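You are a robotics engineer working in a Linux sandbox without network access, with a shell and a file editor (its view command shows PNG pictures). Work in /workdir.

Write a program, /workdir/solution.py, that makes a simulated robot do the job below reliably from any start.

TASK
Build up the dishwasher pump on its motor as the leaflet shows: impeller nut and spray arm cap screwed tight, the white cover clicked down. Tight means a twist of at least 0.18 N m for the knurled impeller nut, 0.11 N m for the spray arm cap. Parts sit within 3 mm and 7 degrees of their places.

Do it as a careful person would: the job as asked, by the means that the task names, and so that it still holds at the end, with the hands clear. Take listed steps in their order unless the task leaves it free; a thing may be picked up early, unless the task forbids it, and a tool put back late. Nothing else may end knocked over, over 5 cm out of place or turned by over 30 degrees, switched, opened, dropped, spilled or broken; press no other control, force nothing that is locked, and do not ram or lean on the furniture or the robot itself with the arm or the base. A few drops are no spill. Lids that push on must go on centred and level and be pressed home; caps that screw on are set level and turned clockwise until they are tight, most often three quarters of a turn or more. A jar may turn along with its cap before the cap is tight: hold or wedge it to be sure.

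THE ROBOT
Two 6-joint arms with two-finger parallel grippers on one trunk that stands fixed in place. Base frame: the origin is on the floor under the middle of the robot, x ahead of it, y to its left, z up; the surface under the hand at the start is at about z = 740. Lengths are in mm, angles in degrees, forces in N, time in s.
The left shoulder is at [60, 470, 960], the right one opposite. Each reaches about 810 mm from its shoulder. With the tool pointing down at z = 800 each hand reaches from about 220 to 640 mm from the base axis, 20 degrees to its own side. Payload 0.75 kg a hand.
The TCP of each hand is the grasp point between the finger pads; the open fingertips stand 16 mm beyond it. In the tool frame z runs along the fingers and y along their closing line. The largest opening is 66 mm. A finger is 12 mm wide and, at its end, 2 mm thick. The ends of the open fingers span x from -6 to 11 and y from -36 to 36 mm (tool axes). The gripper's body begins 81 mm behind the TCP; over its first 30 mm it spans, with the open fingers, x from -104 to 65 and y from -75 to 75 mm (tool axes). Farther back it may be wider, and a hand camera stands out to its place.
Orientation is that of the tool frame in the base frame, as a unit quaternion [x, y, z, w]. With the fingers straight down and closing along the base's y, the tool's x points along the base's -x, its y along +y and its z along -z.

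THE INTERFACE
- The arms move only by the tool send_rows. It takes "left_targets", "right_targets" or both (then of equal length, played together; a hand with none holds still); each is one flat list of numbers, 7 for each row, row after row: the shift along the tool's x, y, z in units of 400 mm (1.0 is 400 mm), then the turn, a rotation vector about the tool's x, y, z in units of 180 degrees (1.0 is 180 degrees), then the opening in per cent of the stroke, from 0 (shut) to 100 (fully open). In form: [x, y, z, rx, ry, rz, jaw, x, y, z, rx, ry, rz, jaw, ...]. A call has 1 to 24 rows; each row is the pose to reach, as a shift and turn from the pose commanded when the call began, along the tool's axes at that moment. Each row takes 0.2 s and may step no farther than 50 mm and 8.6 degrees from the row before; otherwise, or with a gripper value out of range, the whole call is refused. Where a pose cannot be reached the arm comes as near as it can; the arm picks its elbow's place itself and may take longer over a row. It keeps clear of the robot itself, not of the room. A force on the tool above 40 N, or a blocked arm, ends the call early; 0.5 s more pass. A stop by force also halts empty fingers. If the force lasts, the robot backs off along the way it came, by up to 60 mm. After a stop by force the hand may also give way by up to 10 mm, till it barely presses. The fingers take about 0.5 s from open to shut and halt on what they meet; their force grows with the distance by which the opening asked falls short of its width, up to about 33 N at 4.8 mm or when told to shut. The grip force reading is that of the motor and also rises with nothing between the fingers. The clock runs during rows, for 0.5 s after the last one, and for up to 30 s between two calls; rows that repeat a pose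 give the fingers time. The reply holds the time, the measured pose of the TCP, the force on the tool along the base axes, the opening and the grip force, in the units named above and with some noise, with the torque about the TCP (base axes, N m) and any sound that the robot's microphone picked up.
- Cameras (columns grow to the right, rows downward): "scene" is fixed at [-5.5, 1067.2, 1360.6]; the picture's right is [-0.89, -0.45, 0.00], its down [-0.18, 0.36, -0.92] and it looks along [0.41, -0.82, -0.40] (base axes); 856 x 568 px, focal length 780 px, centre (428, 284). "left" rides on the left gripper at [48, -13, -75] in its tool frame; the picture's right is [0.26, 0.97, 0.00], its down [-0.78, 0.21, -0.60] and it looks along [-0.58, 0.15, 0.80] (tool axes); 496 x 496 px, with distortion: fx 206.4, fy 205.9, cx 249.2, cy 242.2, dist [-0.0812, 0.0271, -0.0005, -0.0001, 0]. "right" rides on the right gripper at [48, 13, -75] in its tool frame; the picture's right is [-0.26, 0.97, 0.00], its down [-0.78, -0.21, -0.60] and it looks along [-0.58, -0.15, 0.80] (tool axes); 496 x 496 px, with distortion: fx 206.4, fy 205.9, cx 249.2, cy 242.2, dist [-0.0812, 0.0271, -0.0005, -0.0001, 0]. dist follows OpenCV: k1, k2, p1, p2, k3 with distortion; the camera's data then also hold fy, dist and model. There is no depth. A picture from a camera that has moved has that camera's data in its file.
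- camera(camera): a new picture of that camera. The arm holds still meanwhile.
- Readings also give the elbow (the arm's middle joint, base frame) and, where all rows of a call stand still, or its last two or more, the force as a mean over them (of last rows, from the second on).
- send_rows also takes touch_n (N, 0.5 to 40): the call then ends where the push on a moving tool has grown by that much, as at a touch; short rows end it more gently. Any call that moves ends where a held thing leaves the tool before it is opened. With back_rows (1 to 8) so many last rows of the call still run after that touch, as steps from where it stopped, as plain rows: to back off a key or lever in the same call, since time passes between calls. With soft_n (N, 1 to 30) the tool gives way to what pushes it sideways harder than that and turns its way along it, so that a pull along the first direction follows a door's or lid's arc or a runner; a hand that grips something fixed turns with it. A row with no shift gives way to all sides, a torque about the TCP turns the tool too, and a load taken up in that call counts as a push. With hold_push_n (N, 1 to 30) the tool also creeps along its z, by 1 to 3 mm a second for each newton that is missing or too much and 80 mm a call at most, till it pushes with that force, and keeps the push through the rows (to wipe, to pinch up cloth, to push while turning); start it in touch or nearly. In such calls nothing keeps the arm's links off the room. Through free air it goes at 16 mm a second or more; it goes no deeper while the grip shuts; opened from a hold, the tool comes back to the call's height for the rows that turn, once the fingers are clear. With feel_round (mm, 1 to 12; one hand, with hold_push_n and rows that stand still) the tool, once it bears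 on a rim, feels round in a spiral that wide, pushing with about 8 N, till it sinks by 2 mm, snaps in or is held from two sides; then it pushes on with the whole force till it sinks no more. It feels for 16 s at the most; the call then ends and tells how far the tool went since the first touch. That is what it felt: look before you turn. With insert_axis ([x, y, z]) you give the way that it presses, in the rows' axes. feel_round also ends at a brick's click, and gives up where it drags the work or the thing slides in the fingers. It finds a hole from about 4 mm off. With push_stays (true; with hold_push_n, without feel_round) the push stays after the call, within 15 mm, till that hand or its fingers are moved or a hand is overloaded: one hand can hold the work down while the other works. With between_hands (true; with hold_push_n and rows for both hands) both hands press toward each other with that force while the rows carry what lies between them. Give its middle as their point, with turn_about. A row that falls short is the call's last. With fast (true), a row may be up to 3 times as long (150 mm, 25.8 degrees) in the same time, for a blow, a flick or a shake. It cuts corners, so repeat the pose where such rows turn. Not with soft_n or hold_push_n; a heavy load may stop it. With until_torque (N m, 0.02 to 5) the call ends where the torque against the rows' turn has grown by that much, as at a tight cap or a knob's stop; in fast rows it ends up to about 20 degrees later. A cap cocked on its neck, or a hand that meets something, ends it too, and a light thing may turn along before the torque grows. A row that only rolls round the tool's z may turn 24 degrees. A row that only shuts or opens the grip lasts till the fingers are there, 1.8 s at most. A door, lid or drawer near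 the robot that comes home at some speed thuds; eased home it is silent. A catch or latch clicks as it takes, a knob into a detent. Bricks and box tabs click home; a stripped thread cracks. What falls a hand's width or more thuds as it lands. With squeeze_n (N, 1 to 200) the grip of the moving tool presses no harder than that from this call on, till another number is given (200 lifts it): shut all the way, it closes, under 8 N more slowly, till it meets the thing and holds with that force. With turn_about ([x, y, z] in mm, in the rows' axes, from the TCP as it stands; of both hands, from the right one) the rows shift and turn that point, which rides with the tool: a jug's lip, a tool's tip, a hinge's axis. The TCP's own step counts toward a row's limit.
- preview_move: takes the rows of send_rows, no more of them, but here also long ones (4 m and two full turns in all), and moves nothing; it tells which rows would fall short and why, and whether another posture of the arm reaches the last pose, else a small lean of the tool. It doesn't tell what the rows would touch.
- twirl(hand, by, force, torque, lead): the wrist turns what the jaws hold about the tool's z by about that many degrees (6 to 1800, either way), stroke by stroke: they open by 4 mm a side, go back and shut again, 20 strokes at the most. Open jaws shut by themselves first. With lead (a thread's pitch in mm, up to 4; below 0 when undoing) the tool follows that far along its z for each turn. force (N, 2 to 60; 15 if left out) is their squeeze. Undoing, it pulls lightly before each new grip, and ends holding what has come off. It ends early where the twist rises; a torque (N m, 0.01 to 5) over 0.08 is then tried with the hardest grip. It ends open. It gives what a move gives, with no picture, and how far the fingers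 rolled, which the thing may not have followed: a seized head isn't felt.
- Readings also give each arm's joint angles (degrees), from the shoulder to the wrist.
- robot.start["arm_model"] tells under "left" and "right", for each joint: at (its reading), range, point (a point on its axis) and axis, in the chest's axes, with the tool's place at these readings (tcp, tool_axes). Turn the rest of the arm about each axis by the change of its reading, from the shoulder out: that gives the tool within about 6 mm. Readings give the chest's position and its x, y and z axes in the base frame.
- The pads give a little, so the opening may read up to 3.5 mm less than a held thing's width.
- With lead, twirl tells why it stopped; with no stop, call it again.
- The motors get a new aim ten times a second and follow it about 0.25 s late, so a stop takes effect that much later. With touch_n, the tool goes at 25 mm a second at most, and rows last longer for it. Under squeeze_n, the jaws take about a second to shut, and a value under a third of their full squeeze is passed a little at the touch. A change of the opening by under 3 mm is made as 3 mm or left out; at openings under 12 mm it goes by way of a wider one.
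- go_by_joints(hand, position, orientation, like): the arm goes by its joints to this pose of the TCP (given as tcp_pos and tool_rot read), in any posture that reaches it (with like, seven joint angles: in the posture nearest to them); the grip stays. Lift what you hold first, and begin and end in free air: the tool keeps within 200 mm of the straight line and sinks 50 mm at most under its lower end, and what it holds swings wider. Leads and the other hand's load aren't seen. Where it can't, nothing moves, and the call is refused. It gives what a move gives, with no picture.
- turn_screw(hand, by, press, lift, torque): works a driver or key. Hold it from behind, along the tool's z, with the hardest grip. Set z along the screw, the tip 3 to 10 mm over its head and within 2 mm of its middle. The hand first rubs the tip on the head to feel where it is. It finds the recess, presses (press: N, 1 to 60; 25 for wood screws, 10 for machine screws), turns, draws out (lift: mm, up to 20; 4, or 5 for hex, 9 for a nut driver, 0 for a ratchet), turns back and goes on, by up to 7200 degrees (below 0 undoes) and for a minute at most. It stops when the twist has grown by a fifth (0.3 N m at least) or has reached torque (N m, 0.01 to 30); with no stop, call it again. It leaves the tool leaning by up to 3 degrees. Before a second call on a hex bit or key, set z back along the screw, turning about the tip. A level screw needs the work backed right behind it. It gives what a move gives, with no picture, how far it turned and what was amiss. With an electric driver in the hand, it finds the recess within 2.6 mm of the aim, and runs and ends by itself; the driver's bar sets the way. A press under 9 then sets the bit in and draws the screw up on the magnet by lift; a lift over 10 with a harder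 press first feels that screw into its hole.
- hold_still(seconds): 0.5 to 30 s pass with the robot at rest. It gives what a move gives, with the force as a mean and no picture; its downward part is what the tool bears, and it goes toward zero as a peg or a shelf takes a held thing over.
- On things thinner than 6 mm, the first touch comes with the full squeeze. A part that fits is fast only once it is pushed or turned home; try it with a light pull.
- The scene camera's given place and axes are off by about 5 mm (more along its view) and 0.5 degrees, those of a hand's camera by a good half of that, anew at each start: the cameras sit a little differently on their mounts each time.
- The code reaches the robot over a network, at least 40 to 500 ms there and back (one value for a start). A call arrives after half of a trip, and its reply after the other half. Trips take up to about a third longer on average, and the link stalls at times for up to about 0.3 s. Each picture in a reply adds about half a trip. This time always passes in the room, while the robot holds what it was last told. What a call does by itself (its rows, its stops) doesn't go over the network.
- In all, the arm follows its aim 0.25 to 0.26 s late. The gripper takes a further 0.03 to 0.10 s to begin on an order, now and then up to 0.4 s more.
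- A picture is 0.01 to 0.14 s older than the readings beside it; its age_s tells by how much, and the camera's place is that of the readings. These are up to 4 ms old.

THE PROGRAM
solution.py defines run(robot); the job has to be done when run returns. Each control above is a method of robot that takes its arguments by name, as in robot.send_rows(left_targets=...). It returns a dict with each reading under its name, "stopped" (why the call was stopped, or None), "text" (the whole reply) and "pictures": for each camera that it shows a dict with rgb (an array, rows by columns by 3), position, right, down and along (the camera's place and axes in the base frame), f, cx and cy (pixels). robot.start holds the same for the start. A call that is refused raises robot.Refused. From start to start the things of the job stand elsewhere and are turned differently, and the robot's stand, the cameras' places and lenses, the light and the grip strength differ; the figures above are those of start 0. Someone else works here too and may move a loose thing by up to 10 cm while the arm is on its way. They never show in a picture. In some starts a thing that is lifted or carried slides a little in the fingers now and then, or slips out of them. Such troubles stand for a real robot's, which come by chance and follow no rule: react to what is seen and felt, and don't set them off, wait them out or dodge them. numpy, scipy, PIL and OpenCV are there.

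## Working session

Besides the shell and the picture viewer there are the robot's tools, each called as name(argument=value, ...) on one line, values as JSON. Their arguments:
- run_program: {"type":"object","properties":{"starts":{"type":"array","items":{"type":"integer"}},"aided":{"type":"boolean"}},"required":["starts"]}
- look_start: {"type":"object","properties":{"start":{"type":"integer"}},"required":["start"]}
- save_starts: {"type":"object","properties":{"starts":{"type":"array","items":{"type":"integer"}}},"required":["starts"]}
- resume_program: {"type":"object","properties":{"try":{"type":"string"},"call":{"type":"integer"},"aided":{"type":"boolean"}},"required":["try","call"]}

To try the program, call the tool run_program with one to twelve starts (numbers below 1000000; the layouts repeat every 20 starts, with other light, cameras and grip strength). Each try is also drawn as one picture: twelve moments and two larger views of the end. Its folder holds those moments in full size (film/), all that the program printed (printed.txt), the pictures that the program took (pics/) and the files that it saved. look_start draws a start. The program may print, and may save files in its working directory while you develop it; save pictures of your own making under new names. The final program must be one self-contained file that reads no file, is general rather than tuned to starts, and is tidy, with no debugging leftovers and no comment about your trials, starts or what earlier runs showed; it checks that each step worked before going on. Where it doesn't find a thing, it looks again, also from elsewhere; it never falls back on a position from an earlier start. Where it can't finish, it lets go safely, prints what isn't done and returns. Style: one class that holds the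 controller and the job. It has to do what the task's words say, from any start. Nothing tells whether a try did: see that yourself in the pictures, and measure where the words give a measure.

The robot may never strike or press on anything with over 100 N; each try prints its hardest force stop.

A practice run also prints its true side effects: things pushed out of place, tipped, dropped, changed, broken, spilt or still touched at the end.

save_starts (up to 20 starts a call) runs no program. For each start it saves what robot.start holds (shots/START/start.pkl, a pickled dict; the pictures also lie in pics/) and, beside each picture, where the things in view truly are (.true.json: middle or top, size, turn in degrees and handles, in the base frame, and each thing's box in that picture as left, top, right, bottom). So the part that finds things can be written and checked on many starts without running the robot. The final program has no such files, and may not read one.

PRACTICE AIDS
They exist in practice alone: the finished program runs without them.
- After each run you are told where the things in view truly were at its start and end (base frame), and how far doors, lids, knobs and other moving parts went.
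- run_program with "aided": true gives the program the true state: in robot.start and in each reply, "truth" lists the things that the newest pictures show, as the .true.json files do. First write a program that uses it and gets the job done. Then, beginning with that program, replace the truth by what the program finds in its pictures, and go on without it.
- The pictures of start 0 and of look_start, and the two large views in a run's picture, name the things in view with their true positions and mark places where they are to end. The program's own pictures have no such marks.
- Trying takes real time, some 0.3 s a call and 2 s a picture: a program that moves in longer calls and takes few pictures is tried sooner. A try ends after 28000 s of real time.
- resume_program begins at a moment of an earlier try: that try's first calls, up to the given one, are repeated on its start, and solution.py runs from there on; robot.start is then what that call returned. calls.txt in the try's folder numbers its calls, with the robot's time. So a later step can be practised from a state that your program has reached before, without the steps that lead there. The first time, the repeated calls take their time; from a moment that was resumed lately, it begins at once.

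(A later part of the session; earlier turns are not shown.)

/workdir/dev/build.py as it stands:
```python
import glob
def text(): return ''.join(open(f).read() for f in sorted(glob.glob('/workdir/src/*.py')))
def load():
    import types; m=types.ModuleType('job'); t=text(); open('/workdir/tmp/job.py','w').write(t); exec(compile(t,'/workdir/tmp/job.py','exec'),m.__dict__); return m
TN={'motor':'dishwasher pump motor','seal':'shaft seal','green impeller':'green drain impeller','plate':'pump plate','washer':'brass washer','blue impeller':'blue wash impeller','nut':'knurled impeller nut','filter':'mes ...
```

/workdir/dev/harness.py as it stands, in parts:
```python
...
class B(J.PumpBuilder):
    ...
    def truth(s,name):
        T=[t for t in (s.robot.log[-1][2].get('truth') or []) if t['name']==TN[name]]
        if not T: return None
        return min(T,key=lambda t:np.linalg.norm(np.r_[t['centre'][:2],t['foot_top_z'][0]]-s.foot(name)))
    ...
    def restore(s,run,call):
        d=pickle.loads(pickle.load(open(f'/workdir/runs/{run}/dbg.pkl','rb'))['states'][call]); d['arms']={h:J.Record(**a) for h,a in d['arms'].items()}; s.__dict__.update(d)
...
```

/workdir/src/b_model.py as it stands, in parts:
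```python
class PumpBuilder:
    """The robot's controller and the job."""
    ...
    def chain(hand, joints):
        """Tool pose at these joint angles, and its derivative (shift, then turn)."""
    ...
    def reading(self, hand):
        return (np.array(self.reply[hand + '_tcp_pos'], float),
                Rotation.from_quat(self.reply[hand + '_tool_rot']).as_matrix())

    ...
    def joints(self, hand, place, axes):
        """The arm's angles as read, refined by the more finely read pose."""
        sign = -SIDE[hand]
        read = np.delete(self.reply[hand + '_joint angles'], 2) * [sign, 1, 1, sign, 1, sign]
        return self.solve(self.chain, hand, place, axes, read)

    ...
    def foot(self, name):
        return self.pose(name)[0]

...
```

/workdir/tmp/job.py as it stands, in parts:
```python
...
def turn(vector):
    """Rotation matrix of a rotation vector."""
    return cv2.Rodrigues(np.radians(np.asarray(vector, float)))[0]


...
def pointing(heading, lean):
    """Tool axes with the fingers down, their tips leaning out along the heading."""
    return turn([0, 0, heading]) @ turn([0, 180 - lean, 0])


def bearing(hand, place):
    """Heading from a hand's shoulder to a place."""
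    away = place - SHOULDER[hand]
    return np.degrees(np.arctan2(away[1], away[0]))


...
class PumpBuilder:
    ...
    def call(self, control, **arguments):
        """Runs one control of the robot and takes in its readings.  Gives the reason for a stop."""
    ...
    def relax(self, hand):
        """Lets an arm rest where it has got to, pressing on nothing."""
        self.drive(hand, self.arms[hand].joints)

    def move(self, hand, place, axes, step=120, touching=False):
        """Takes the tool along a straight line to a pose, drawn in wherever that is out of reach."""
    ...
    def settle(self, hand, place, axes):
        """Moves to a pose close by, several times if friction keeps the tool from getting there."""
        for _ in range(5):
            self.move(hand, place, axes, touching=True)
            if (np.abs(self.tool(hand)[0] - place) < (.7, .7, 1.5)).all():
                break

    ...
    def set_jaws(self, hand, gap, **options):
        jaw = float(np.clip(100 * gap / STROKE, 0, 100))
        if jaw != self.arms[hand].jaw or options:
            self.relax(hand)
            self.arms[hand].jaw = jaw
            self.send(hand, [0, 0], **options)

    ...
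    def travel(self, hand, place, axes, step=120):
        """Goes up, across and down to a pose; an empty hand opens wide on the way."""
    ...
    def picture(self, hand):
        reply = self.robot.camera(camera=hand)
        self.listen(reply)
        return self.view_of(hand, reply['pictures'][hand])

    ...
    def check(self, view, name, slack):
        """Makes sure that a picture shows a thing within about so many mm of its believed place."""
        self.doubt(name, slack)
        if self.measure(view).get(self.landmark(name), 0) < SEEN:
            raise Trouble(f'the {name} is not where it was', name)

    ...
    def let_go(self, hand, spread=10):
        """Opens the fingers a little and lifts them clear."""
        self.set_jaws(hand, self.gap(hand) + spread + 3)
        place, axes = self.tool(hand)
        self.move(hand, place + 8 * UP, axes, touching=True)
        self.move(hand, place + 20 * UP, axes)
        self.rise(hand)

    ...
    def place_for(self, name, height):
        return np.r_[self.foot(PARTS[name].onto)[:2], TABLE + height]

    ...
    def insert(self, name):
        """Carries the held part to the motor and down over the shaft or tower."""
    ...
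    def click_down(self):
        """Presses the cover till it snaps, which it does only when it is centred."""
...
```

```bash
cd /workdir/runs/040_start0; grep -v '^\[[0-9]*\]  ' trace.txt | head -100
```

```text
[0] survey
[28] drag [614.  -51.8 740. ] -> [394.3 -54.8 740. ]
[28] close_on right head 37 lean 35
[91] pick seal 0
[91] close_on left head -46 lean 14
[135] check_seat left seal 46
[138] pick green impeller 0
[138] close_on left head -38 lean 15
[184] check_seat left green impeller 55
[187] pick plate 0
[187] close_on left head -25 lean 14
[197] TROUBLE the plate is not where it was
[200] search plate
[204] found 49.6 299.8 3.7 t0.2 (48 300 4 t0)
[204] pick plate 1
[204] close_on left head -30 lean 14
[248] check_seat left plate 70
[251] pick washer 0
[251] close_on left head -41 lean 14
[291] check_seat left washer 84
[294] pick blue impeller 0
[294] close_on left head -33 lean 15
[335] check_seat left blue impeller 92
[338] pick nut 0
[338] close_on left head -30 lean 26
[376] check_seat left nut 118.5
[379] screw nut
[488] check_seat right nut 112
[495] pick filter 0
[495] close_on left head -17 lean 16
[543] check_seat left filter 46
[551] pick cover 0
[551] close_on right head 19 lean 8
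[597] check_seat right cover 74
[600] click_down
[603] press_cover right
[618] pick lower ring 0
[618] close_on right head 16 lean 8
[663] check_seat right lower ring 133
[666] pick spray arm 0
[672] close_on right head 2 lean 8
[690] blade 1.5602818406997612
[716] check_seat right spray arm 141
[719] pick upper ring 0
[719] close_on right head 27 lean 8
[759] check_seat right upper ring 159
[762] pick cap 0
[762] close_on right head 27 lean 8
[800] check_seat right cap 173.5
[803] screw cap
[821] TROUBLE the cover came loose
[821] click_down
[827] press_cover right
[843] screw cap
[890] check_seat right cap 167
```

View /workdir/runs/040_start0/film.png

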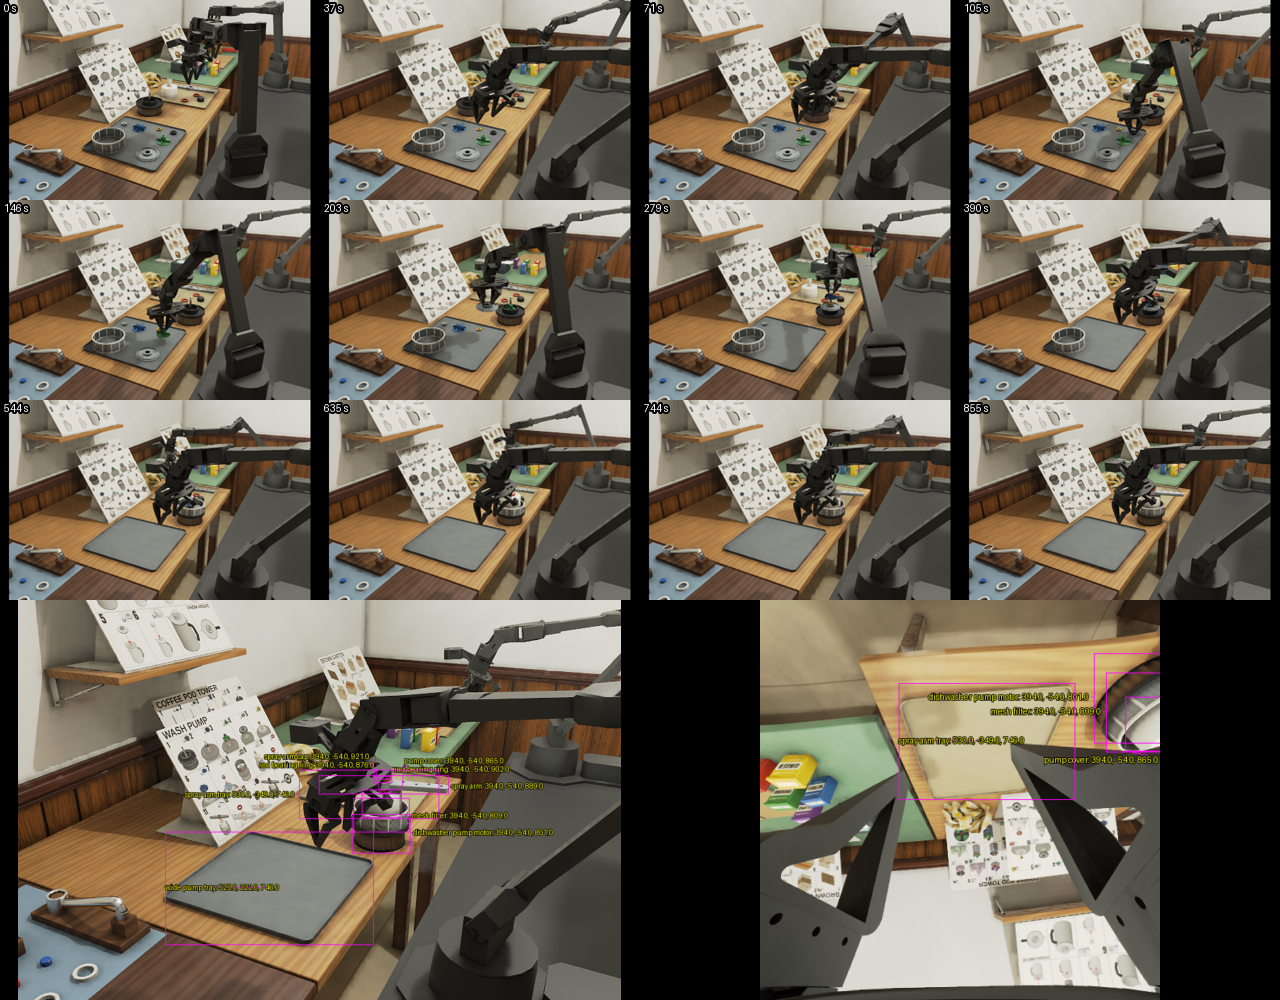

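```bash
cd /workdir/runs/040_start0; sed -n '/screw nut/,/check_seat right nut/p' trace.txt | cut -c1-170;  sed -n '/screw cap/,$p' trace.txt | cut -c1-170; sed -n '/drag/,/pick seal/p' trace.txt | cut -c1-170
```

```text
[379] screw nut
[389]   0.3 -0.3 119.3 t0.1 (0 0 119 t0) .50 m.78 g65.7 Fz-1
[395]   0.5 -0.5 119.9 t0.7 (0 0 119 t0) .57 m.77 g43.7 Fz-0
[400]    shut 24.5 tool miss [1.2 0.5 1.4] F [1.6, 1.8, -1.3]
[402]    stroke 287 T [-0.02, 0.07, 0.02] F [-2.4, -2.0, 8.5] [  0.6   1.4 133.6] gap 24.1
[406]   0.6 -0.8 119.2 t0.9 (0 0 118 t0) .57 m.78 g43.2 Fz-0
[410]    shut 24.8 tool miss [ 0.4  0.4 -0.3] F [-0.7, -1.3, 0.4]
[412]    stroke 287 T [0.12, 0.11, 0.03] F [-3.1, -2.2, 5.1] [  0.2   0.6 131.9] gap 24.8
[416]   0.8 -0.7 118.3 t0.9 (0 0 117 t0) .56 m.79 g43.7 Fz-1
[421]    shut 24.1 tool miss [ 0.9 -0.1 -0.7] F [-0.1, -0.7, 0.4]
[423]    stroke 287 T [-0.01, 0.16, 0.04] F [-0.4, -1.3, 3.7] [  0.4   0.6 131.5] gap 24.1
[427]   0.9 -0.8 117.5 t0.9 (0 0 116 t0) .58 m.79 g43.0 Fz-0
[430]    shut 24.8 tool miss [ 1.  -0.2  0.8] F [-1.7, -2.4, -0.1]
[432]    stroke 287 T [0.01, 0.08, 0.03] F [-0.5, -0.9, 10.2] [  0.4   0.4 133. ] gap 24.8
[436]   1.1 -0.9 116.6 t1.3 (0 0 115 t0) .64 m.78 g43.7 Fz-1
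[440]    shut 24.1 tool miss [ 0.5  0.  -0.8] F [0.4, 0.9, 2.5]
[442]    stroke 287 T [0.2, -0.09, 0.01] F [-1.8, -2.3, -0.5] [  0.2   0.  131.3] gap 24.1
[446]   1.1 -1.0 115.6 t1.4 (0 0 114 t0) .59 m.78 g43.0 Fz-1
[453]    shut 24.8 tool miss [-0.6 -0.4 -0.2] F [0.4, 0.1, 0.2]
[455]    stroke 287 T [0.08, 0.08, 0.05] F [-3.1, -5.7, 8.3] [  0.4  -1.  131.9] gap 24.8
[459]   1.1 -1.0 114.9 t1.6 (0 0 113 t0) .61 m.78 g43.7 Fz0
[462]    shut 24.1 tool miss [ 1.7 -0.1  0.1] F [-0.6, -2.3, -0.7]
[464]    stroke 287 T [0.23, -0.16, 0.01] F [-0.2, 1.3, 0.2] [  0.5   0.8 132.3] gap 24.1
[468]   1.3 -1.1 114.3 t1.6 (0 0 112 t0) .60 m.80 g43.0 Fz0
[471]    shut 24.8 tool miss [ 0.4 -0.5  0.6] F [-1.5, -1.6, 0.0]
[473]   STOP stopped in row 16 (right hand): the torque grew by the amount asked; the commanded pose is now the measured on []
[473]    stroke 171 T [-0.1, -0.08, -0.17] F [0.1, 2.5, 3.9] [  0.5  -0.1 133.1] gap 24.5
[477]   1.4 -1.1 114.2 t1.8 (0 0 112 t0) .59 m.80 g43.6 Fz-0
[482]    shut 24.1 tool miss [ 0.5 -0.1 -0.2] F [3.2, 2.3, 1.7]
[484]   STOP stopped in row 5 (right hand): the torque grew by the amount asked; the commanded pose is now the measured one []
[484]    stroke 8 T [0.21, 0.03, 0.01] F [-1.0, -2.7, 3.9] [  0.7  -0.  133.4] gap 24.1
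[488] check_seat right nut 112
[803] screw cap
[805]   -0.2 -0.3 173.2 t0.2 (0 1 173 t0) .74 m.74 g65.9 Fz-1
[811]   0.0 -0.4 172.5 t0.2 (0 1 173 t0) .53 m.81 g56.9 Fz1
[815]    shut 37.6 tool miss [1.1 0.9 1.3] F [2.2, 4.2, 3.8]
[817]   STOP  ['heard: pop']
[817]    stroke 288 T [-0.06, -0.18, -0.01] F [-2.9, -0.8, 9.8] [  0.9   2.  187.1] gap 37.6
[821] TROUBLE the cover came loose
[821] click_down
[827]   -0.1 -0.2 75.8 t0.2 (1 2 74 t0) .61 m.70 g65.7 Fz1
[827] press_cover right
[840]   STOP  ['heard: snap']
[843]    cover -0.1 -0.2 75.8 t0.2 (0 0 74 t0)
[843] screw cap
[846]   2.3 1.2 171.5 t0.5 (0 0 171 t0) .15 m.73 g65.7 Fz1
[852]   1.7 0.4 171.4 t0.3 (0 0 171 t0) .57 m.76 g57.8 Fz-1
[856]    shut 38.9 tool miss [-0.6  1.1 -0. ] F [-0.3, 0.4, -3.6]
[858]    stroke 287 T [-0.08, -0.2, 0.02] F [-3.4, -5.5, 8.5] [  0.5  -0.2 184.7] gap 38.7
[862]   1.7 0.3 170.2 t1.3 (0 0 170 t0) .57 m.77 g57.8 Fz1
[866]    shut 38.3 tool miss [-0.7  1.5 -1.3] F [1.1, 1.1, -0.9]
[868]    stroke 287 T [-0.08, -0.02, 0.01] F [-2.0, -3.2, 14.8] [  0.7   0.5 183.5] gap 37.8
[872]   1.6 0.4 168.8 t1.0 (0 0 168 t0) .56 m.76 g57.8 Fz-2
[875]    shut 38.7 tool miss [-0.   1.3  1. ] F [-0.1, 1.8, -1.9]
[877]   STOP stopped in row 21 (right hand): the torque grew by the amount asked; the commanded pose is now the measured on []
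[877]    stroke 235 T [0.0, 0.16, -0.23] F [0.3, 0.7, 4.4] [  1.2  -0.1 186.1] gap 38.9
[881]   1.3 0.2 167.8 t1.5 (0 -1 167 t0) .59 m.76 g58.0 Fz1
[884]    shut 38.9 tool miss [-0.9  1.4  0.5] F [-0.4, 0.5, 0.1]
[886]   STOP stopped in row 3 (right hand): the torque grew by the amount asked; the commanded pose is now the measured one []
[886]    stroke 2 T [-0.02, -0.07, -0.24] F [-1.5, -0.6, 3.5] [ -0.7   1.1 188.8] gap 38.9
[890] check_seat right cap 167
[893]   0.4 -0.1 167.1 t0.2 (0 0 167 t0) .75 m.72 g65.9 Fz1
[28] drag [614.  -51.8 740. ] -> [394.3 -54.8 740. ]
[28] close_on right head 37 lean 35
[34]   613.6 -52.3 -0.0 t0.0 (613 -53 0 t0) .70 m.70 g66.1 Fz-1
[39]   613.5 -52.5 -0.0 t0.0 (613 -53 0 t0) .63 m.63 g30.1 Fz2
[49]    shut 9.7 tool miss [0.3 0.8 1.7] F [0.7, 0.3, 0.3]
[87]   393.8 -54.0 0.0 t0.0 (394 -54 0 t0) .70 m.70 g65.7 Fz-1
[91] pick seal 0
```

```bash
cd /workdir; cat dev/rec.py dev/common.py dev/ed.py; cat > dev/t12.py <<'E'
import sys,pickle; sys.path[:0]=['/workdir/dev']
import numpy as np, build
from scipy.spatial.transform import Rotation
np.set_printoptions(precision=3,suppress=True,linewidth=200)
J=build.load()
from common import *
E
ls runs/040_start0; ls runs | tail -5
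```

```text
import pickle
class Rec:
    "wraps the robot, records every reply"
    def __init__(s,r): s._r=r; s.start=r.start; s.Refused=r.Refused; s.log=[('start',{},r.start)]
    def __getattr__(s,n):
        f=getattr(s._r,n)
        def g(**kw):
            r=f(**kw); s.log.append((n,kw,r)); return r
        return g
    def save(s): pickle.dump(s.log,open('rec.pkl','wb'))
import sys; sys.path[:0]=['/workdir/dev','/workdir/tools']
from build import *; from logv import *; import time, types, cv2
J=load(); np.set_printoptions(precision=2,suppress=True,linewidth=170)
def survey(s):
    P=rec(f'017_start{s}'); S=pickle.load(open(f'/workdir/runs/017_start{s}/rec.pkl','rb'))[0][2]
    b=J.PumpBuilder(types.SimpleNamespace(start=S)); V=[]; T={}
    for p in P:
        b.reply=p['last']; V.append(b.view_of(p['hand'],p))
        for t in p['truth'] or []: T[(t['name'],tuple(t['centre']))]=t
    for h in J.HANDS: b.calibrate_mount([v for v in V if v.hand==h][:3])
    G={n:[np.r_[t['centre'][:2],t['foot_top_z'][0],t['yaw']] for t in T.values() if t['name']==TN[n]] for n in TN}
    return b,V,G
def overlay(b,v,names,scale=2,poses=None):
    im=cv2.resize(np.clip(v.image,0,255).astype(np.uint8),None,fx=scale,fy=scale,interpolation=cv2.INTER_CUBIC)
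    for n in names:
        o=b.outline(v,n)
        if len(o.points):
            for u in b.draw(v,n,o).pixels: cv2.circle(im,tuple((((u+.5)*scale-.5)*16).astype(int)),12,(255,0,255),-1,cv2.LINE_AA,4)
    return im
def crop(b,v,n,size=300,marks=True,pose=None,pad=1.15):
    o=b.outline(v,n)
    if len(o.points)<3: return np.zeros((size,size,3),np.uint8)
    uv=b.draw(v,n,o).pixels; lo=uv.min(0);hi=uv.max(0);c=(lo+hi)/2;s=max(hi-lo)/2*pad+5; k=size/(2*s); org=c-s
    M=np.array([[1/k,0,org[0]-.5+.5/k],[0,1/k,org[1]-.5+.5/k]])
    im=cv2.warpAffine(np.clip(v.image,0,255).astype(np.uint8),M,(size,size),flags=cv2.INTER_CUBIC|cv2.WARP_INVERSE_MAP)
    if J.SHAPES[n].colour=='black': im=((im/255.)**.6*255).astype(np.uint8)
    if marks:
        for u in uv: cv2.circle(im,tuple((((u-org+.5)*k-.5)*16).astype(int)),14,(255,0,255),-1,cv2.LINE_AA,4)
    return im[::-1,::-1]
class Run:
    def __init__(s,run):
        s.L=pickle.load(open(f'/workdir/runs/{run}/rec.pkl','rb')); s.D=pickle.load(open(f'/workdir/runs/{run}/dbg.pkl','rb'))
        s.b=J.PumpBuilder.__new__(J.PumpBuilder)
    def view(s,call,after=True):
        b=s.b; k=max(c for c in s.D['states'] if c<call); d=pickle.loads(s.D['states'][k]); d['arms']={h:J.Record(**a) for h,a in d['arms'].items()}; b.__dict__.update(d); b.reply=s.L[k][2]
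        h=s.L[call][1]['camera']
        if after and call in s.D['snaps']: st,b.support,b.attitude,_,_,_,s.cur=s.D['snaps'][call]; b.state=st.copy()
        return b.view_of(h,s.L[call][2]['pictures'][h])
    def truth(s,call,n): return [t for t in s.L[call][2].get('truth') or [] if t['name']==TN[n]]
def sub(f,*pairs):
    f='/workdir/src/'+f if '/' not in f else f
    s=open(f).read()
    for a,b in zip(pairs[::2],pairs[1::2]):
        assert s.count(a)==1,(f,a,s.count(a)); s=s.replace(a,b)
    open(f,'w').write(s)
def fn(f,name,new):
    "replaces a method"
    import re
    f='/workdir/src/'+f; s=open(f).read(); a=s.index('    def '+name+'('); m=re.search(r'\n\n    (def |@|# ---)|\n\n\ndef |\Z',s[a:]); 
    open(f,'w').write(s[:a]+new.strip('\n')+s[a+m.start():])
calls.txt
dbg.pkl
film
film.png
pics
printed.txt
rec.pkl
solution.py
trace.txt
036_start8
037_start8
038_start8
039_start0
040_start0
```

```bash
cd /workdir; cat > dev/t12.py <<'E'
import sys,pickle; sys.path[:0]=['/workdir/dev']
from common import *
from scipy.spatial.transform import Rotation
np.set_printoptions(precision=3,suppress=True,linewidth=200)
run=sys.argv[1]
L=pickle.load(open(f'/workdir/runs/{run}/rec.pkl','rb'))
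b=J.PumpBuilder.__new__(J.PumpBuilder)
D={h:[] for h in J.HANDS}
for i,(c,k,r) in enumerate(L):
    if c!='go_by_joints': continue
    h=k['hand']; b.reply=r; sg=-J.SIDE[h]
    aim=np.delete(k['like'],2)*[sg,1,1,sg,1,sg]; q=b.joints(h,*b.reading(h))
    Jm=b.chain(h,q)[2]
    F=np.array(r[h+'_contact_force']); T=np.array(r[h+'_wrist_torque'])
    tau=np.degrees(Jm[:3].T@F)/1000+Jm[3:].T@T
    D[h].append(np.r_[i,aim-q,tau,F])
for h in D:
    A=np.array(D[h]); print(h,len(A))
    for j in range(6):
        d=A[:,1+j]; t=A[:,7+j]; big=np.abs(d-np.median(d))>1.2
        p=np.polyfit(d,t,1); print(j,'all',p,'res',np.std(t-np.polyval(p,d)).round(3),'range',d.min().round(2),d.max().round(2), 'big',big.sum(),np.polyfit(d[big],t[big],1) if big.sum()>3 else '')
A=np.array(D['right'])
for a in A[(A[:,0]>827)&(A[:,0]<843)|(A[:,0]>603)&(A[:,0]<616)]: print(a)
E
python dev/t12.py 040_start0
```

```text
left 252
0 all [-0.294  0.035] res 0.279 range -0.41 0.54 big 0 
1 all [-0.335 -0.349] res 0.825 range -3.53 0.25 big 87 [-0.234 -0.064]
2 all [-1.512 -0.487] res 0.652 range -1.49 1.1 big 1 
3 all [0.007 0.009] res 0.09 range -0.52 0.64 big 0 
4 all [0.543 0.006] res 0.643 range -1.03 0.69 big 0 
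5 all [-0.007 -0.003] res 0.023 range -0.53 0.61 big 0 
right 382
0 all [-2.396 -0.029] res 0.38 range -0.52 2.84 big 23 [-3.022  0.919]
1 all [-0.69  -1.451] res 1.852 range -3.44 1.26 big 132 [-0.918 -2.571]
2 all [-2.234 -0.946] res 1.058 range -1.39 0.91 big 2 
3 all [-0.456 -0.026] res 0.18 range -0.54 1.5 big 2 
4 all [-0.136 -0.102] res 0.676 range -1.43 0.78 big 1 
5 all [-0.029 -0.005] res 0.03 range -1.14 1.67 big 1 
[604.      0.099  -1.813   0.038  -0.087  -0.141   0.148  -0.321  -0.789  -1.165  -0.095  -0.691  -0.02    2.9     2.6     1.6  ]
[605.     -0.094  -0.431   0.182  -0.012  -0.391  -0.06    0.063  -0.377  -0.239   0.019   0.038   0.029   0.1     0.4     0.9  ]
[606.     -0.079  -0.437   0.187  -0.034  -0.378  -0.032   0.139  -0.511  -0.373   0.084  -0.09    0.03    0.      0.5     0.9  ]
[607.      0.172  -0.298  -0.031   0.005  -0.139   0.005  -0.222  -0.881  -0.602  -0.115  -0.063   0.028   0.7     0.3     1.7  ]
[608.      0.185  -0.321  -0.016  -0.089  -0.053  -0.025  -0.057  -1.006  -0.378  -0.033   0.202  -0.021  -0.3    -0.6     2.1  ]
[609.      0.099  -0.213   0.101  -0.013  -0.367  -0.012  -0.027  -3.29   -1.635   0.002   0.283   0.008  -0.2    -0.3     6.6  ]
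[610.     -0.251  -0.062   0.371   0.184  -0.716  -0.042   0.208  -5.505  -2.574   0.002   0.604  -0.055  -1.1    -0.9    11.1  ]
[611.     -0.257   0.24    0.385   0.407  -0.798  -0.11   -0.046  -8.068  -4.046  -0.12    0.632   0.011  -0.5    -0.7    16.1  ]
[612.     -0.084   0.562   0.324   0.106  -0.702   0.09   -0.016  -8.96   -3.998  -0.163   1.145   0.001  -2.     -2.5    18.2  ]
[613.      0.231   0.791   0.476  -0.132  -0.921   0.308  -0.079  -9.911  -4.504  -0.278   1.228  -0.023  -1.8    -2.5    20.2  ]
[614.      0.222   1.168   0.375  -0.073  -0.874   0.264   0.268 -10.906  -4.814  -0.175   1.455  -0.006  -3.     -2.9    22.3  ]
[615.      0.057   1.261   0.797   0.318  -1.425  -0.219  -0.124 -12.006  -5.221  -0.346   1.784   0.132  -2.9    -3.5    24.9  ]
[828.     -0.018  -0.22   -1.393   0.118   0.777  -0.16    0.137   0.392   1.159   0.049   0.95    0.01   -3.4    -3.8    -1.   ]
[829.      0.261  -0.444  -0.548  -0.31   -0.041   0.231   0.073   0.463   1.266   0.031   1.051  -0.029  -3.6    -4.4    -1.2  ]
[830.     -0.005  -3.037   0.746   0.156  -0.71   -0.13    0.524  -0.433  -1.328   0.196  -1.114  -0.03    2.8     5.      0.8  ]
[831.     -0.093  -2.754  -0.01    0.074  -0.166  -0.215   0.494  -0.425  -1.62    0.142  -1.348   0.009   3.5     5.9     0.5  ]
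[832.      0.142  -0.26    0.096  -0.194  -0.234   0.024  -0.043  -0.312  -0.414   0.022  -0.188   0.039   0.8     1.      0.6  ]
[833.     -0.086  -0.589   0.375  -0.118  -0.489   0.201   0.371  -0.664  -0.417   0.152  -0.015  -0.011  -0.3     0.7     1.3  ]
[834.      0.207  -2.796  -0.045  -0.101  -0.094   0.064   0.386  -0.563  -1.848   0.091  -1.379  -0.021   3.9     6.      0.2  ]
[835.      0.072  -0.204  -0.18   -0.118  -0.167   0.08   -0.147  -1.711  -0.733  -0.062   0.216  -0.071  -0.2    -0.9     3.4  ]
[836.     -0.08   -0.215  -0.071  -0.095  -0.515   0.185   0.342  -2.093  -0.664   0.13    0.478  -0.061  -1.7    -1.3     4.3  ]
[837.      0.04    0.099   0.443  -0.199  -0.474   0.239   0.07   -6.738  -3.229   0.235   0.364  -0.033  -1.5    -1.8    12.7  ]
[838.      0.076   0.324   0.598  -0.2    -0.69    0.369  -0.43   -9.135  -5.073  -0.069   0.009  -0.059   1.     -0.2    17.2  ]
[839.      0.066   0.726   0.45   -0.282  -0.7     0.344   0.449  -9.675  -5.164  -0.108   0.399   0.024  -0.6     0.7    18.9  ]
[840.      0.174   0.88    0.753  -0.113  -1.16    0.145  -0.085 -10.089  -4.663  -0.28    1.089   0.022  -1.8    -2.4    20.2  ]
[841.      0.053  -1.598  -0.32   -0.04   -0.316   0.116   0.159  -1.609  -0.16    0.128   0.597  -0.056  -2.3    -2.6     3.3  ]
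[842.     -0.028  -2.711  -0.836   0.15    0.239  -0.094   0.318   0.775   0.366   0.11   -0.076   0.01   -0.3     0.6    -1.5  ]
```

```bash
cd /workdir; cat dev/raw.py; cat > dev/tr.py <<'E'
import sys,pickle; sys.path[:0]=['/workdir/dev']
from build import TN
run,a,b=sys.argv[1],int(sys.argv[2]),int(sys.argv[3]); names=sys.argv[4].split(',')
L=pickle.load(open(f'/workdir/runs/{run}/rec.pkl','rb'))
for i in range(a,b+1):
    c,k,r=L[i]; h=k.get('hand') or k.get('camera') or ('left' if 'left_targets' in k else 'right')
    T=[(t['centre'],t['foot_top_z'],t['tilt'],t['yaw']) for n in names for t in r.get('truth') or [] if t['name']==TN[n]]
    print(i,c[:4],r.get(h+'_tcp_pos'),r.get(h+'_contact_force'),r.get(h+'_finger_gap'),*T, 'POP' if 'pop' in r.get('text','').partition('heard')[2] else '')
E
python dev/tr.py 040_start0 811 821 cap,cover;python dev/tr.py 040_start0 852 870 cap,cover; grep -l "heard: pop" runs/*/trace.txt; grep -B6 "heard: pop" runs/03*/trace.txt | cut -c1-200
```

```text
from common import *
R=Run(sys.argv[1]); b=R.b; L=R.L; M={m[0]:m for m in R.D['misses']}
for i in range(int(sys.argv[2]),int(sys.argv[3])+1):
    n,k,r=L[i]
    if n=='camera': print(i,'cam'); continue
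    h=k.get('hand') or ('left' if 'left_targets' in k else 'right'); b.reply=r; q=b.joints(h,*b.reading(h)); sg=-J.SIDE[h]
    d=(np.delete(k['like'],2)*[sg,1,1,sg,1,sg]-q) if 'like' in k else ''
    tr=pickle.loads(R.D['states'][i])['arms'][h]['trim'][:,1:3].ravel()
    print(i,n[:4],np.round(r[h+'_tcp_pos'],1),'F',r[h+'_contact_force'],'lead',d,'trim',tr,'miss',M[i][3].round(1) if i in M else '')
811 came None None None ([394.0, -53.0, 926.0], [913.0, 940.0], 0, -64.0) ([394.0, -54.0, 865.0], [814.0, 916.0], 0, -56.0) 
812 go_b [393.2, -51.0, 928.2] [0.1, 0.3, 1.1] 56.9 ([394.0, -53.0, 926.0], [913.0, 940.0], 0, -64.0) ([394.0, -54.0, 865.0], [814.0, 916.0], 0, -56.0) 
813 go_b [393.8, -51.6, 928.5] [-3.7, -4.2, -1.0] 56.9 ([394.0, -53.0, 926.0], [913.0, 940.0], 0, -64.0) ([394.0, -54.0, 865.0], [814.0, 916.0], 0, -56.0) 
814 go_b [394.3, -51.3, 929.5] [-0.7, -0.7, 0.1] 56.9 ([394.0, -53.0, 926.0], [913.0, 940.0], 0, -64.0) ([394.0, -54.0, 865.0], [814.0, 916.0], 0, -56.0) 
815 send [394.6, -50.8, 929.4] [2.2, 4.2, 3.8] 37.6 ([394.0, -53.0, 927.0], [913.0, 940.0], 0, -64.0) ([394.0, -54.0, 865.0], [814.0, 916.0], 0, -56.0) 
816 go_b [394.8, -50.8, 929.3] [-0.5, -1.7, 16.0] 37.6 ([394.0, -53.0, 926.0], [913.0, 940.0], 0, -64.0) ([394.0, -54.0, 865.0], [814.0, 916.0], 0, -56.0) 
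817 send [394.5, -49.4, 926.8] [-2.9, -0.8, 9.8] 37.6 ([395.0, -52.0, 925.0], [911.0, 938.0], 0, 9.0) ([395.0, -52.0, 865.0], [814.0, 916.0], 0, -57.0) POP
818 go_b [394.4, -49.4, 927.0] [-1.6, -1.3, -0.3] 37.6 ([395.0, -52.0, 925.0], [911.0, 938.0], 0, 8.0) ([395.0, -52.0, 865.0], [814.0, 916.0], 0, -57.0) 
819 send [394.0, -49.3, 927.0] [-0.8, -1.3, -0.8] 57.8 ([395.0, -52.0, 925.0], [911.0, 938.0], 0, 8.0) ([395.0, -52.0, 865.0], [814.0, 916.0], 0, -57.0) 
820 go_b [394.1, -49.1, 977.0] [0.3, -0.1, -1.5] 57.8 ([395.0, -52.0, 925.0], [911.0, 938.0], 0, 8.0) ([395.0, -52.0, 865.0], [814.0, 916.0], 0, -57.0) 
821 go_b [394.0, -48.3, 977.1] [2.0, 2.2, 1.2] 57.8 ([395.0, -52.0, 925.0], [911.0, 938.0], 0, 8.0) ([395.0, -52.0, 865.0], [814.0, 916.0], 0, -57.0) 
852 came None None None ([394.0, -54.0, 925.0], [911.0, 938.0], 0, 8.0) ([394.0, -54.0, 865.0], [814.0, 916.0], 0, -58.0) 
853 go_b [392.3, -52.6, 930.7] [2.9, 3.6, -0.6] 57.8 ([394.0, -54.0, 925.0], [911.0, 938.0], 0, 8.0) ([394.0, -54.0, 865.0], [814.0, 916.0], 0, -58.0) 
854 go_b [392.1, -53.2, 928.5] [1.4, 2.6, -1.2] 57.8 ([394.0, -54.0, 925.0], [911.0, 938.0], 0, 8.0) ([394.0, -54.0, 865.0], [814.0, 916.0], 0, -58.0) 
855 go_b [392.4, -52.8, 928.0] [2.5, 2.3, 1.0] 57.8 ([394.0, -54.0, 925.0], [911.0, 938.0], 0, 8.0) ([394.0, -54.0, 865.0], [814.0, 916.0], 0, -58.0) 
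856 send [391.8, -52.1, 928.3] [-0.3, 0.4, -3.6] 38.9 ([394.0, -54.0, 925.0], [912.0, 939.0], 0, 8.0) ([394.0, -54.0, 865.0], [814.0, 916.0], 0, -58.0) 
857 go_b [392.2, -51.8, 928.0] [-2.2, -2.4, 10.6] 38.9 ([394.0, -54.0, 925.0], [911.0, 939.0], 0, 8.0) ([394.0, -54.0, 865.0], [814.0, 916.0], 0, -58.0) 
858 send [393.4, -52.8, 924.6] [-3.4, -5.5, 8.5] 38.7 ([394.0, -53.0, 923.0], [910.0, 937.0], 0, 79.0) ([394.0, -53.0, 865.0], [814.0, 916.0], 0, -58.0) 
859 go_b [393.3, -52.9, 924.7] [-0.8, -2.4, -0.1] 38.7 ([394.0, -53.0, 923.0], [910.0, 937.0], 0, 79.0) ([394.0, -54.0, 865.0], [814.0, 916.0], 0, -58.0) 
860 send [393.2, -52.7, 925.6] [-2.2, -0.8, -0.8] 57.8 ([394.0, -54.0, 923.0], [910.0, 937.0], 0, 79.0) ([394.0, -54.0, 865.0], [814.0, 916.0], 0, -58.0) 
861 go_b [393.2, -53.0, 926.2] [-0.1, 0.4, 0.7] 57.8 ([394.0, -54.0, 923.0], [910.0, 937.0], 0, 79.0) ([394.0, -54.0, 865.0], [814.0, 916.0], 0, -58.0) 
862 came None None None ([394.0, -54.0, 923.0], [910.0, 937.0], 0, 79.0) ([394.0, -54.0, 865.0], [814.0, 916.0], 0, -58.0) 
863 go_b [392.3, -52.6, 929.3] [-2.4, -4.5, -1.0] 57.8 ([394.0, -54.0, 923.0], [910.0, 937.0], 0, 79.0) ([394.0, -54.0, 865.0], [814.0, 916.0], 0, -58.0) 
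864 go_b [392.4, -53.0, 927.9] [2.8, 4.3, -0.6] 57.8 ([394.0, -54.0, 923.0], [910.0, 937.0], 0, 79.0) ([394.0, -54.0, 865.0], [814.0, 916.0], 0, -58.0) 
865 go_b [392.8, -52.9, 927.0] [2.0, 3.5, 0.3] 57.8 ([394.0, -54.0, 923.0], [910.0, 937.0], 0, 79.0) ([394.0, -54.0, 865.0], [814.0, 916.0], 0, -58.0) 
866 send [391.9, -52.0, 926.9] [1.1, 1.1, -0.9] 38.3 ([394.0, -54.0, 923.0], [910.0, 937.0], 0, 81.0) ([394.0, -54.0, 865.0], [814.0, 916.0], 0, -58.0) 
867 go_b [392.2, -51.8, 926.6] [-0.5, 0.8, 14.3] 38.3 ([394.0, -54.0, 923.0], [910.0, 937.0], 0, 81.0) ([394.0, -54.0, 865.0], [814.0, 916.0], 0, -58.0) 
868 send [393.7, -52.3, 923.2] [-2.0, -3.2, 14.8] 37.8 ([394.0, -53.0, 922.0], [908.0, 935.0], 0, 156.0) ([394.0, -53.0, 865.0], [814.0, 916.0], 0, -58.0) 
869 go_b [393.6, -52.4, 923.4] [-1.0, -0.7, 2.3] 37.8 ([394.0, -53.0, 922.0], [908.0, 935.0], 0, 157.0) ([394.0, -53.0, 865.0], [814.0, 916.0], 0, -58.0) 
870 send [394.1, -51.5, 923.0] [2.0, 3.3, 0.7] 57.8 ([394.0, -54.0, 922.0], [908.0, 935.0], 0, 157.0) ([394.0, -54.0, 865.0], [814.0, 916.0], 0, -58.0) 
runs/033_start8/trace.txt
runs/035_start8/trace.txt
runs/040_start0/trace.txt
runs/033_start8/trace.txt-[757]    stroke 101 T [0.0, -0.09, -0.1] F [-2.0, 1.6, 0.3] [ -0.6   0.4 182.6] gap 37.8
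runs/033_start8/trace.txt-[763]   -0.6 0.6 170.9 t0.1 (0 0 173 t0) .37 m.73 g57.8 Fz-2
runs/033_start8/trace.txt-[766]    shut 38.7 tool miss [-0.1 -0.1  0. ] F [1.7, -2.1, 0.4]
runs/033_start8/trace.txt-[767]    stroke 48 T [0.16, 0.18, 0.06] F [-1.1, 1.6, 9.0] [ -0.6   0.2 188. ] gap 38.7
runs/033_start8/trace.txt-[773]   -0.5 0.6 170.8 t0.2 (0 0 172 t0) .34 m.74 g57.8 Fz-2
runs/033_start8/trace.txt-[776]    shut 37.8 tool miss [-0.4  0.1  1. ] F [-0.9, 1.9, -1.0]
runs/033_start8/trace.txt:[777]   STOP  ['heard: pop']
--
runs/035_start8/trace.txt-[1009] 6 [-0.   0.1 -0.1] [0.2 0.  0. ] F [ 4.8 -4.5  0. ] T [31.9  2.2 12. ] ([372.0, 11.0, 865.0], 0)
runs/035_start8/trace.txt-[1010] 7 [-0.1  0.2 -0.2] [ 0.2 -0.1 -0.1] F [ 6.5 -2.9  2.9] T [23.9 18.7 16. ] ([372.0, 11.0, 865.0], 0)
runs/035_start8/trace.txt-[1011] 8 [-0.   0.3  0. ] [ 0.3 -0.   0.1] F [-4.6 -4.1  0.4] T [26.3 -2.4 18. ] ([372.0, 11.0, 865.0], 0)
runs/035_start8/trace.txt-[1012] 9 [0.  0.4 0. ] [0.4 0.  0.2] F [-2.2 -4.3  0. ] T [17.5 -1.1 20. ] ([372.0, 11.0, 865.0], 0)
runs/035_start8/trace.txt-[1013] 10 [ 0.   0.4 -0.1] [0.4 0.  0.4] F [-1.6 -5.7 -2.6] T [ 23.9 -12.9  20. ] ([372.0, 11.0, 865.0], 0)
runs/035_start8/trace.txt-[1014] 11 [-0.1  0.5  0. ] [0.5 0.1 0.7] F [-4.2 -4.4 -3.7] T [ 17.7 -21.9  12. ] ([372.0, 11.0, 865.0], 0)
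runs/035_start8/trace.txt:[1015]   STOP  ['heard: pop']
```

```bash
cd /workdir; cat > solution.py <<'E'
import sys; sys.path.insert(0,'/workdir/dev'); import harness
import numpy as np
J=harness.J
def job(b):
    b.restore('040_start0',890); h='right'; b.cur='cap'; part=J.PARTS['cap']; arm=b.arms[h]
    head=J.bearing(h,b.foot('motor'))
    def go(q):
        p,R,_=b.chain(h,q)
        return b.call('go_by_joints',hand=h,position=p.tolist(),orientation=J.Rotation.from_matrix(R).as_quat().tolist(),like=np.insert(q*[1,1,1,1,1,1],2,0).tolist())
    for P,ang in ((20,0),(20,90),(10,0),(0,0),(20,180)):
        pose=lambda a:(b.place_for('cap',part.seat+21.5+a),J.pointing(head,0))
        b.travel(h,*pose(45)); b.check(b.picture(h),'motor',4); b.set_jaws(h,58); b.move(h,*pose(8),step=20); b.check(b.picture(h),'motor',1); b.settle(h,*pose(0)); b.set_jaws(h,0,squeeze_n=200)
        q=arm.joints.copy(); Jm=b.chain(h,q)[2]; p0=b.reading(h)[0]; F0=b.reply['right_contact_force']
        q[1]-=.5; 
        lead=lambda F: np.degrees(Jm[:3].T@F)/1000/np.array([3,7.5,7.5,1.5,1.5,1.5])
        R=J.turn([0,0,head]); d=J.turn([0,0,head+ang])[:,0]
        b.say('P',P,'ang',ang,'F0',F0@R)
        for S in np.arange(0,26,2):
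            go(q+lead(-P*J.UP+S*d)); t=b.truth('cover')
            b.say(S,b.reply['right_contact_force']@R,(b.reading(h)[0]-p0)@R,t and (t['centre'],t['tilt']))
            if not b.clicked: break
        go(q+lead(-P*J.UP)); b.relax(h); b.let_go(h)
        if not b.clicked: b.click_down()
def run(robot): harness.run(robot,job,890)
E
```

```text
(no output)
```

resume_program(try="040_start0", call=890, aided=true)

```text
start 0: the program ran to its end; ended at 1234 s after 458 calls; force stops 0; side effects: none; picture: runs/041_start0/film.png
truly, at the start (base frame, mm): dishwasher pump motor middle [613.0, -53.0, 801.0], turned 12.0 degrees; shaft seal middle [410.0, 107.0, 748.0], turned -90.0 degrees; green drain impeller middle [420.0, 187.0, 758.0], turned -90.0 degrees; pump plate middle [435.0, 297.0, 750.0], turned -90.0 degrees; brass washer middle [480.0, 107.0, 748.0], turned -90.0 degrees; blue wash impeller middle [565.0, 137.0, 754.0], turned -90.0 degrees; mesh filter middle [609.0, 304.0, 766.0], turned -16.0 degrees; red bearing ring middle [498.0, -249.0, 748.0], turned -89.0 degrees; red bearing ring middle [464.0, -352.0, 748.0], turned 59.0 degrees; spray arm middle [532.0, -434.0, 753.0], turned 1.0 degrees; knurled impeller nut middle [645.0, 137.0, 750.0], turned -90.0 degrees; pump cover middle [609.0, -287.0, 795.0], turned -89.0 degrees; spray arm cap middle [419.0, -291.0, 757.0], turned -89.0 degrees; wide pump tray middle [525.0, 222.0, 746.0], turned -90.0 degrees; spray arm tray middle [530.0, -349.0, 746.0], turned -89.0 degrees
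truly, at the end (base frame, mm): dishwasher pump motor middle [394.0, -53.0, 801.0], turned 6.0 degrees; shaft seal middle [395.0, -53.0, 790.0], turned -103.0 degrees; green drain impeller middle [394.0, -53.0, 809.0], turned -110.0 degrees; pump plate middle [394.0, -53.0, 816.0], turned -120.0 degrees; brass washer middle [394.0, -53.0, 828.0], turned -108.0 degrees; blue wash impeller middle [394.0, -53.0, 842.0], turned -115.0 degrees; mesh filter middle [394.0, -53.0, 809.0], turned -54.0 degrees; red bearing ring middle [394.0, -53.0, 902.0], turned -66.0 degrees; red bearing ring middle [395.0, -53.0, 876.0], turned 91.0 degrees; spray arm middle [395.0, -53.0, 889.0], turned 12.0 degrees; knurled impeller nut middle [394.0, -53.0, 858.0], turned -128.0 degrees; pump cover middle [394.0, -53.0, 865.0], turned -59.0 degrees; spray arm cap middle [394.0, -53.0, 921.0], turned -79.0 degrees; wide pump tray middle [525.0, 222.0, 746.0], turned -90.0 degrees; spray arm tray middle [530.0, -349.0, 746.0], turned -89.0 degrees; pump leaflet middle [814.0, -57.0, 873.0], turned -90.0 degrees
calls 1349 clock 1234.3 cpu 9
```

```bash
cd /workdir/runs/041_start0; grep -v 'g[0-9.]* Fz' trace.txt | cut -c1-130
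```

```text
[902]    shut 38.0 tool miss [ 0.4 -0.4 -0.4] F [-0.2, -1.0, 0.3]
[902] P 20 ang 0 F0 [-0.9 -0.5  0.3]
[903] 0 [ 4.4  0.7 17.9] [-0.3  0.  -0.2] ([394.0, -54.0, 865.0], 0)
[904] 2 [ 0.9  0.1 15.2] [-0.3  0.  -0.2] ([394.0, -54.0, 865.0], 0)
[905] 4 [ 1.8  0.5 19.7] [-0.1  0.  -0.3] ([394.0, -53.0, 865.0], 0)
[906] 6 [-5.9 -0.6 14.2] [-0.1  0.  -0.3] ([394.0, -53.0, 865.0], 0)
[907] 8 [-3.4  0.5 17.2] [-0.1  0.1 -0.3] ([394.0, -53.0, 865.0], 0)
[908] 10 [-7.5 -1.2 16. ] [ 0.   0.  -0.3] ([394.0, -53.0, 865.0], 0)
[909]   STOP  ['heard: pop']
[909] 12 [-4.1  0.9 18.1] [ 1.7 -0.3 -0.7] ([395.0, -52.0, 865.0], 0)
[916] click_down
[921] press_cover right
[931]   STOP  ['heard: snap']
[934]    cover -0.0 -0.2 74.0 t1.0 (0 0 74 t0)
[949]    shut 38.0 tool miss [ 0.  -0.4 -4.1] F [2.2, 2.7, 0.6]
[949] P 20 ang 90 F0 [ 3.5 -0.   0.6]
[950] 0 [ 5.  -0.3 18.9] [ 0.  -0.2 -0.2] ([394.0, -53.0, 865.0], 0)
[951] 2 [ 0.7 -1.7 15.9] [-0.  -0.1 -0.2] ([394.0, -53.0, 865.0], 0)
[952] 4 [ 2.4 -2.8 15.4] [ 0.   0.  -0.2] ([394.0, -53.0, 865.0], 0)
[953] 6 [ 4.3 -5.7 19.3] [ 0.   0.  -0.2] ([394.0, -53.0, 865.0], 0)
[954] 8 [ 6.  -6.  17.4] [ 0.1  0.1 -0.2] ([394.0, -53.0, 865.0], 0)
[955]   STOP  ['heard: pop']
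[955] 10 [ 2.1 -7.1 18. ] [-0.3  2.2 -0.4] ([392.0, -53.0, 865.0], 0)
[962] click_down
[967] press_cover right
[987]    cover -0.5 0.2 74.6 t1.1 (-1 1 74 t0)
[987] centre_cover right
[997] close_on right head 12 lean 0
[1011]    shut 38.9 tool miss [0.9 0.3 2.2] F [-0.9, -2.4, -0.2]
[1023]    cover 0.1 -0.4 81.7 t0.5 (0 0 75 t0)
[1023] press_cover right
[1038]   STOP  ['heard: snap']
[1041]    cover 0.1 -0.4 81.7 t0.5 (0 0 74 t0)
[1052]    shut 38.0 tool miss [ 0.1 -1.6 -1.7] F [2.8, 3.0, 0.8]
[1052] P 10 ang 0 F0 [ 4.1 -0.3  0.8]
[1053] 0 [ 5.1  0.1 15. ] [-0.  -0.1 -0.1] ([394.0, -53.0, 865.0], 0)
[1054] 2 [-1.2  0.6  9.8] [-0.1 -0.1 -0.1] ([394.0, -53.0, 865.0], 0)
[1055] 4 [ 0.2  0.2 14.1] [ 0.1 -0.1 -0.2] ([394.0, -53.0, 865.0], 0)
[1056] 6 [-7.7  0.1  9.1] [ 0.1 -0.  -0.2] ([394.0, -53.0, 865.0], 0)
[1057] 8 [-7.5  0.7  8.4] [ 0.2 -0.1 -0.1] ([394.0, -53.0, 865.0], 0)
[1058]   STOP  ['heard: pop']
[1058] 10 [-4.4 -0.3 13.8] [ 2.1 -0.  -0.5] ([395.0, -52.0, 865.0], 0)
[1065] click_down
[1070] press_cover right
[1091]    cover 1.5 1.3 74.7 t0.3 (1 1 74 t0)
[1091] centre_cover right
[1102] close_on right head 12 lean 0
[1115]    shut 38.9 tool miss [-0.5 -0.5 -1.3] F [2.1, 2.7, 4.9]
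[1125]    cover 0.4 -0.3 81.2 t0.5 (1 0 75 t0)
[1125] press_cover right
[1140]   STOP  ['heard: snap']
[1143]    cover 0.4 -0.3 81.2 t0.5 (0 0 74 t0)
[1154]    shut 38.0 tool miss [ 1.1 -1.  -3.6] F [1.2, -0.6, -3.9]
[1154] P 0 ang 0 F0 [ 0.3 -1.3 -3.9]
[1155] 0 [ 3.3 -0.6  4.2] [ 0.1 -0.2 -0.2] ([394.0, -53.0, 865.0], 0)
[1156] 2 [-3.  -0.3  0.4] [ 0.1 -0.1 -0.2] ([394.0, -53.0, 865.0], 0)
[1157] 4 [-2.5  0.9  8. ] [ 0.3 -0.2 -0.2] ([394.0, -53.0, 865.0], 0)
[1158] 6 [-5.   0.7  6.9] [ 0.4 -0.2 -0.2] ([394.0, -53.0, 865.0], 0)
[1159] 8 [-11.7   1.1   2.2] [ 0.4 -0.2 -0.2] ([394.0, -53.0, 865.0], 0)
[1160]   STOP  ['heard: pop']
[1160] 10 [-4.7 -0.1  7.4] [ 2.9 -0.2  0. ] ([396.0, -51.0, 865.0], 0)
[1167] click_down
[1172] press_cover right
[1192]    cover 1.2 0.4 74.8 t0.8 (1 1 74 t0)
[1192] centre_cover right
[1204] close_on right head 11 lean 0
[1219]    shut 38.9 tool miss [-0.7 -0.8 -1.8] F [-0.8, -2.0, 0.3]
[1229]    cover 0.6 0.1 78.6 t0.2 (0 0 75 t0)
[1229] press_cover right
[1244]   STOP  ['heard: snap']
[1247]    cover 0.6 0.1 78.6 t0.2 (0 0 74 t0)
[1258]    shut 38.0 tool miss [ 1.6 -1.1 -1.3] F [-1.2, -2.8, 0.3]
[1258] P 20 ang 180 F0 [-2.9 -0.8  0.3]
[1259] 0 [ 4.6 -0.4 18.9] [ 0.  -0.2 -0.2] ([394.0, -53.0, 865.0], 0)
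[1260] 2 [ 3.3  0.2 14.4] [-0.1 -0.2 -0.2] ([394.0, -53.0, 865.0], 0)
[1261] 4 [ 8.4 -0.6 18. ] [-0.1 -0.2 -0.2] ([394.0, -53.0, 865.0], 0)
[1262]   STOP  ['heard: pop']
[1262] 6 [ 8.6 -0.  17.7] [-0.9 -0.1 -0.6] ([394.0, -54.0, 865.0], 0)
[1269] click_down
[1274] press_cover right
[1294]    cover 1.9 1.0 75.0 t0.7 (1 0 74 t0)
[1294] centre_cover right
[1305] close_on right head 11 lean 0
[1319]    shut 38.9 tool miss [ 0.3  0.4 -0.7] F [-2.4, -1.5, 0.5]
[1329]    cover -0.2 0.3 81.8 t0.3 (0 0 75 t0)
[1329] press_cover right
[1345]   STOP  ['heard: snap']
[1348]    cover -0.2 0.3 81.8 t0.3 (0 0 74 t0)
```

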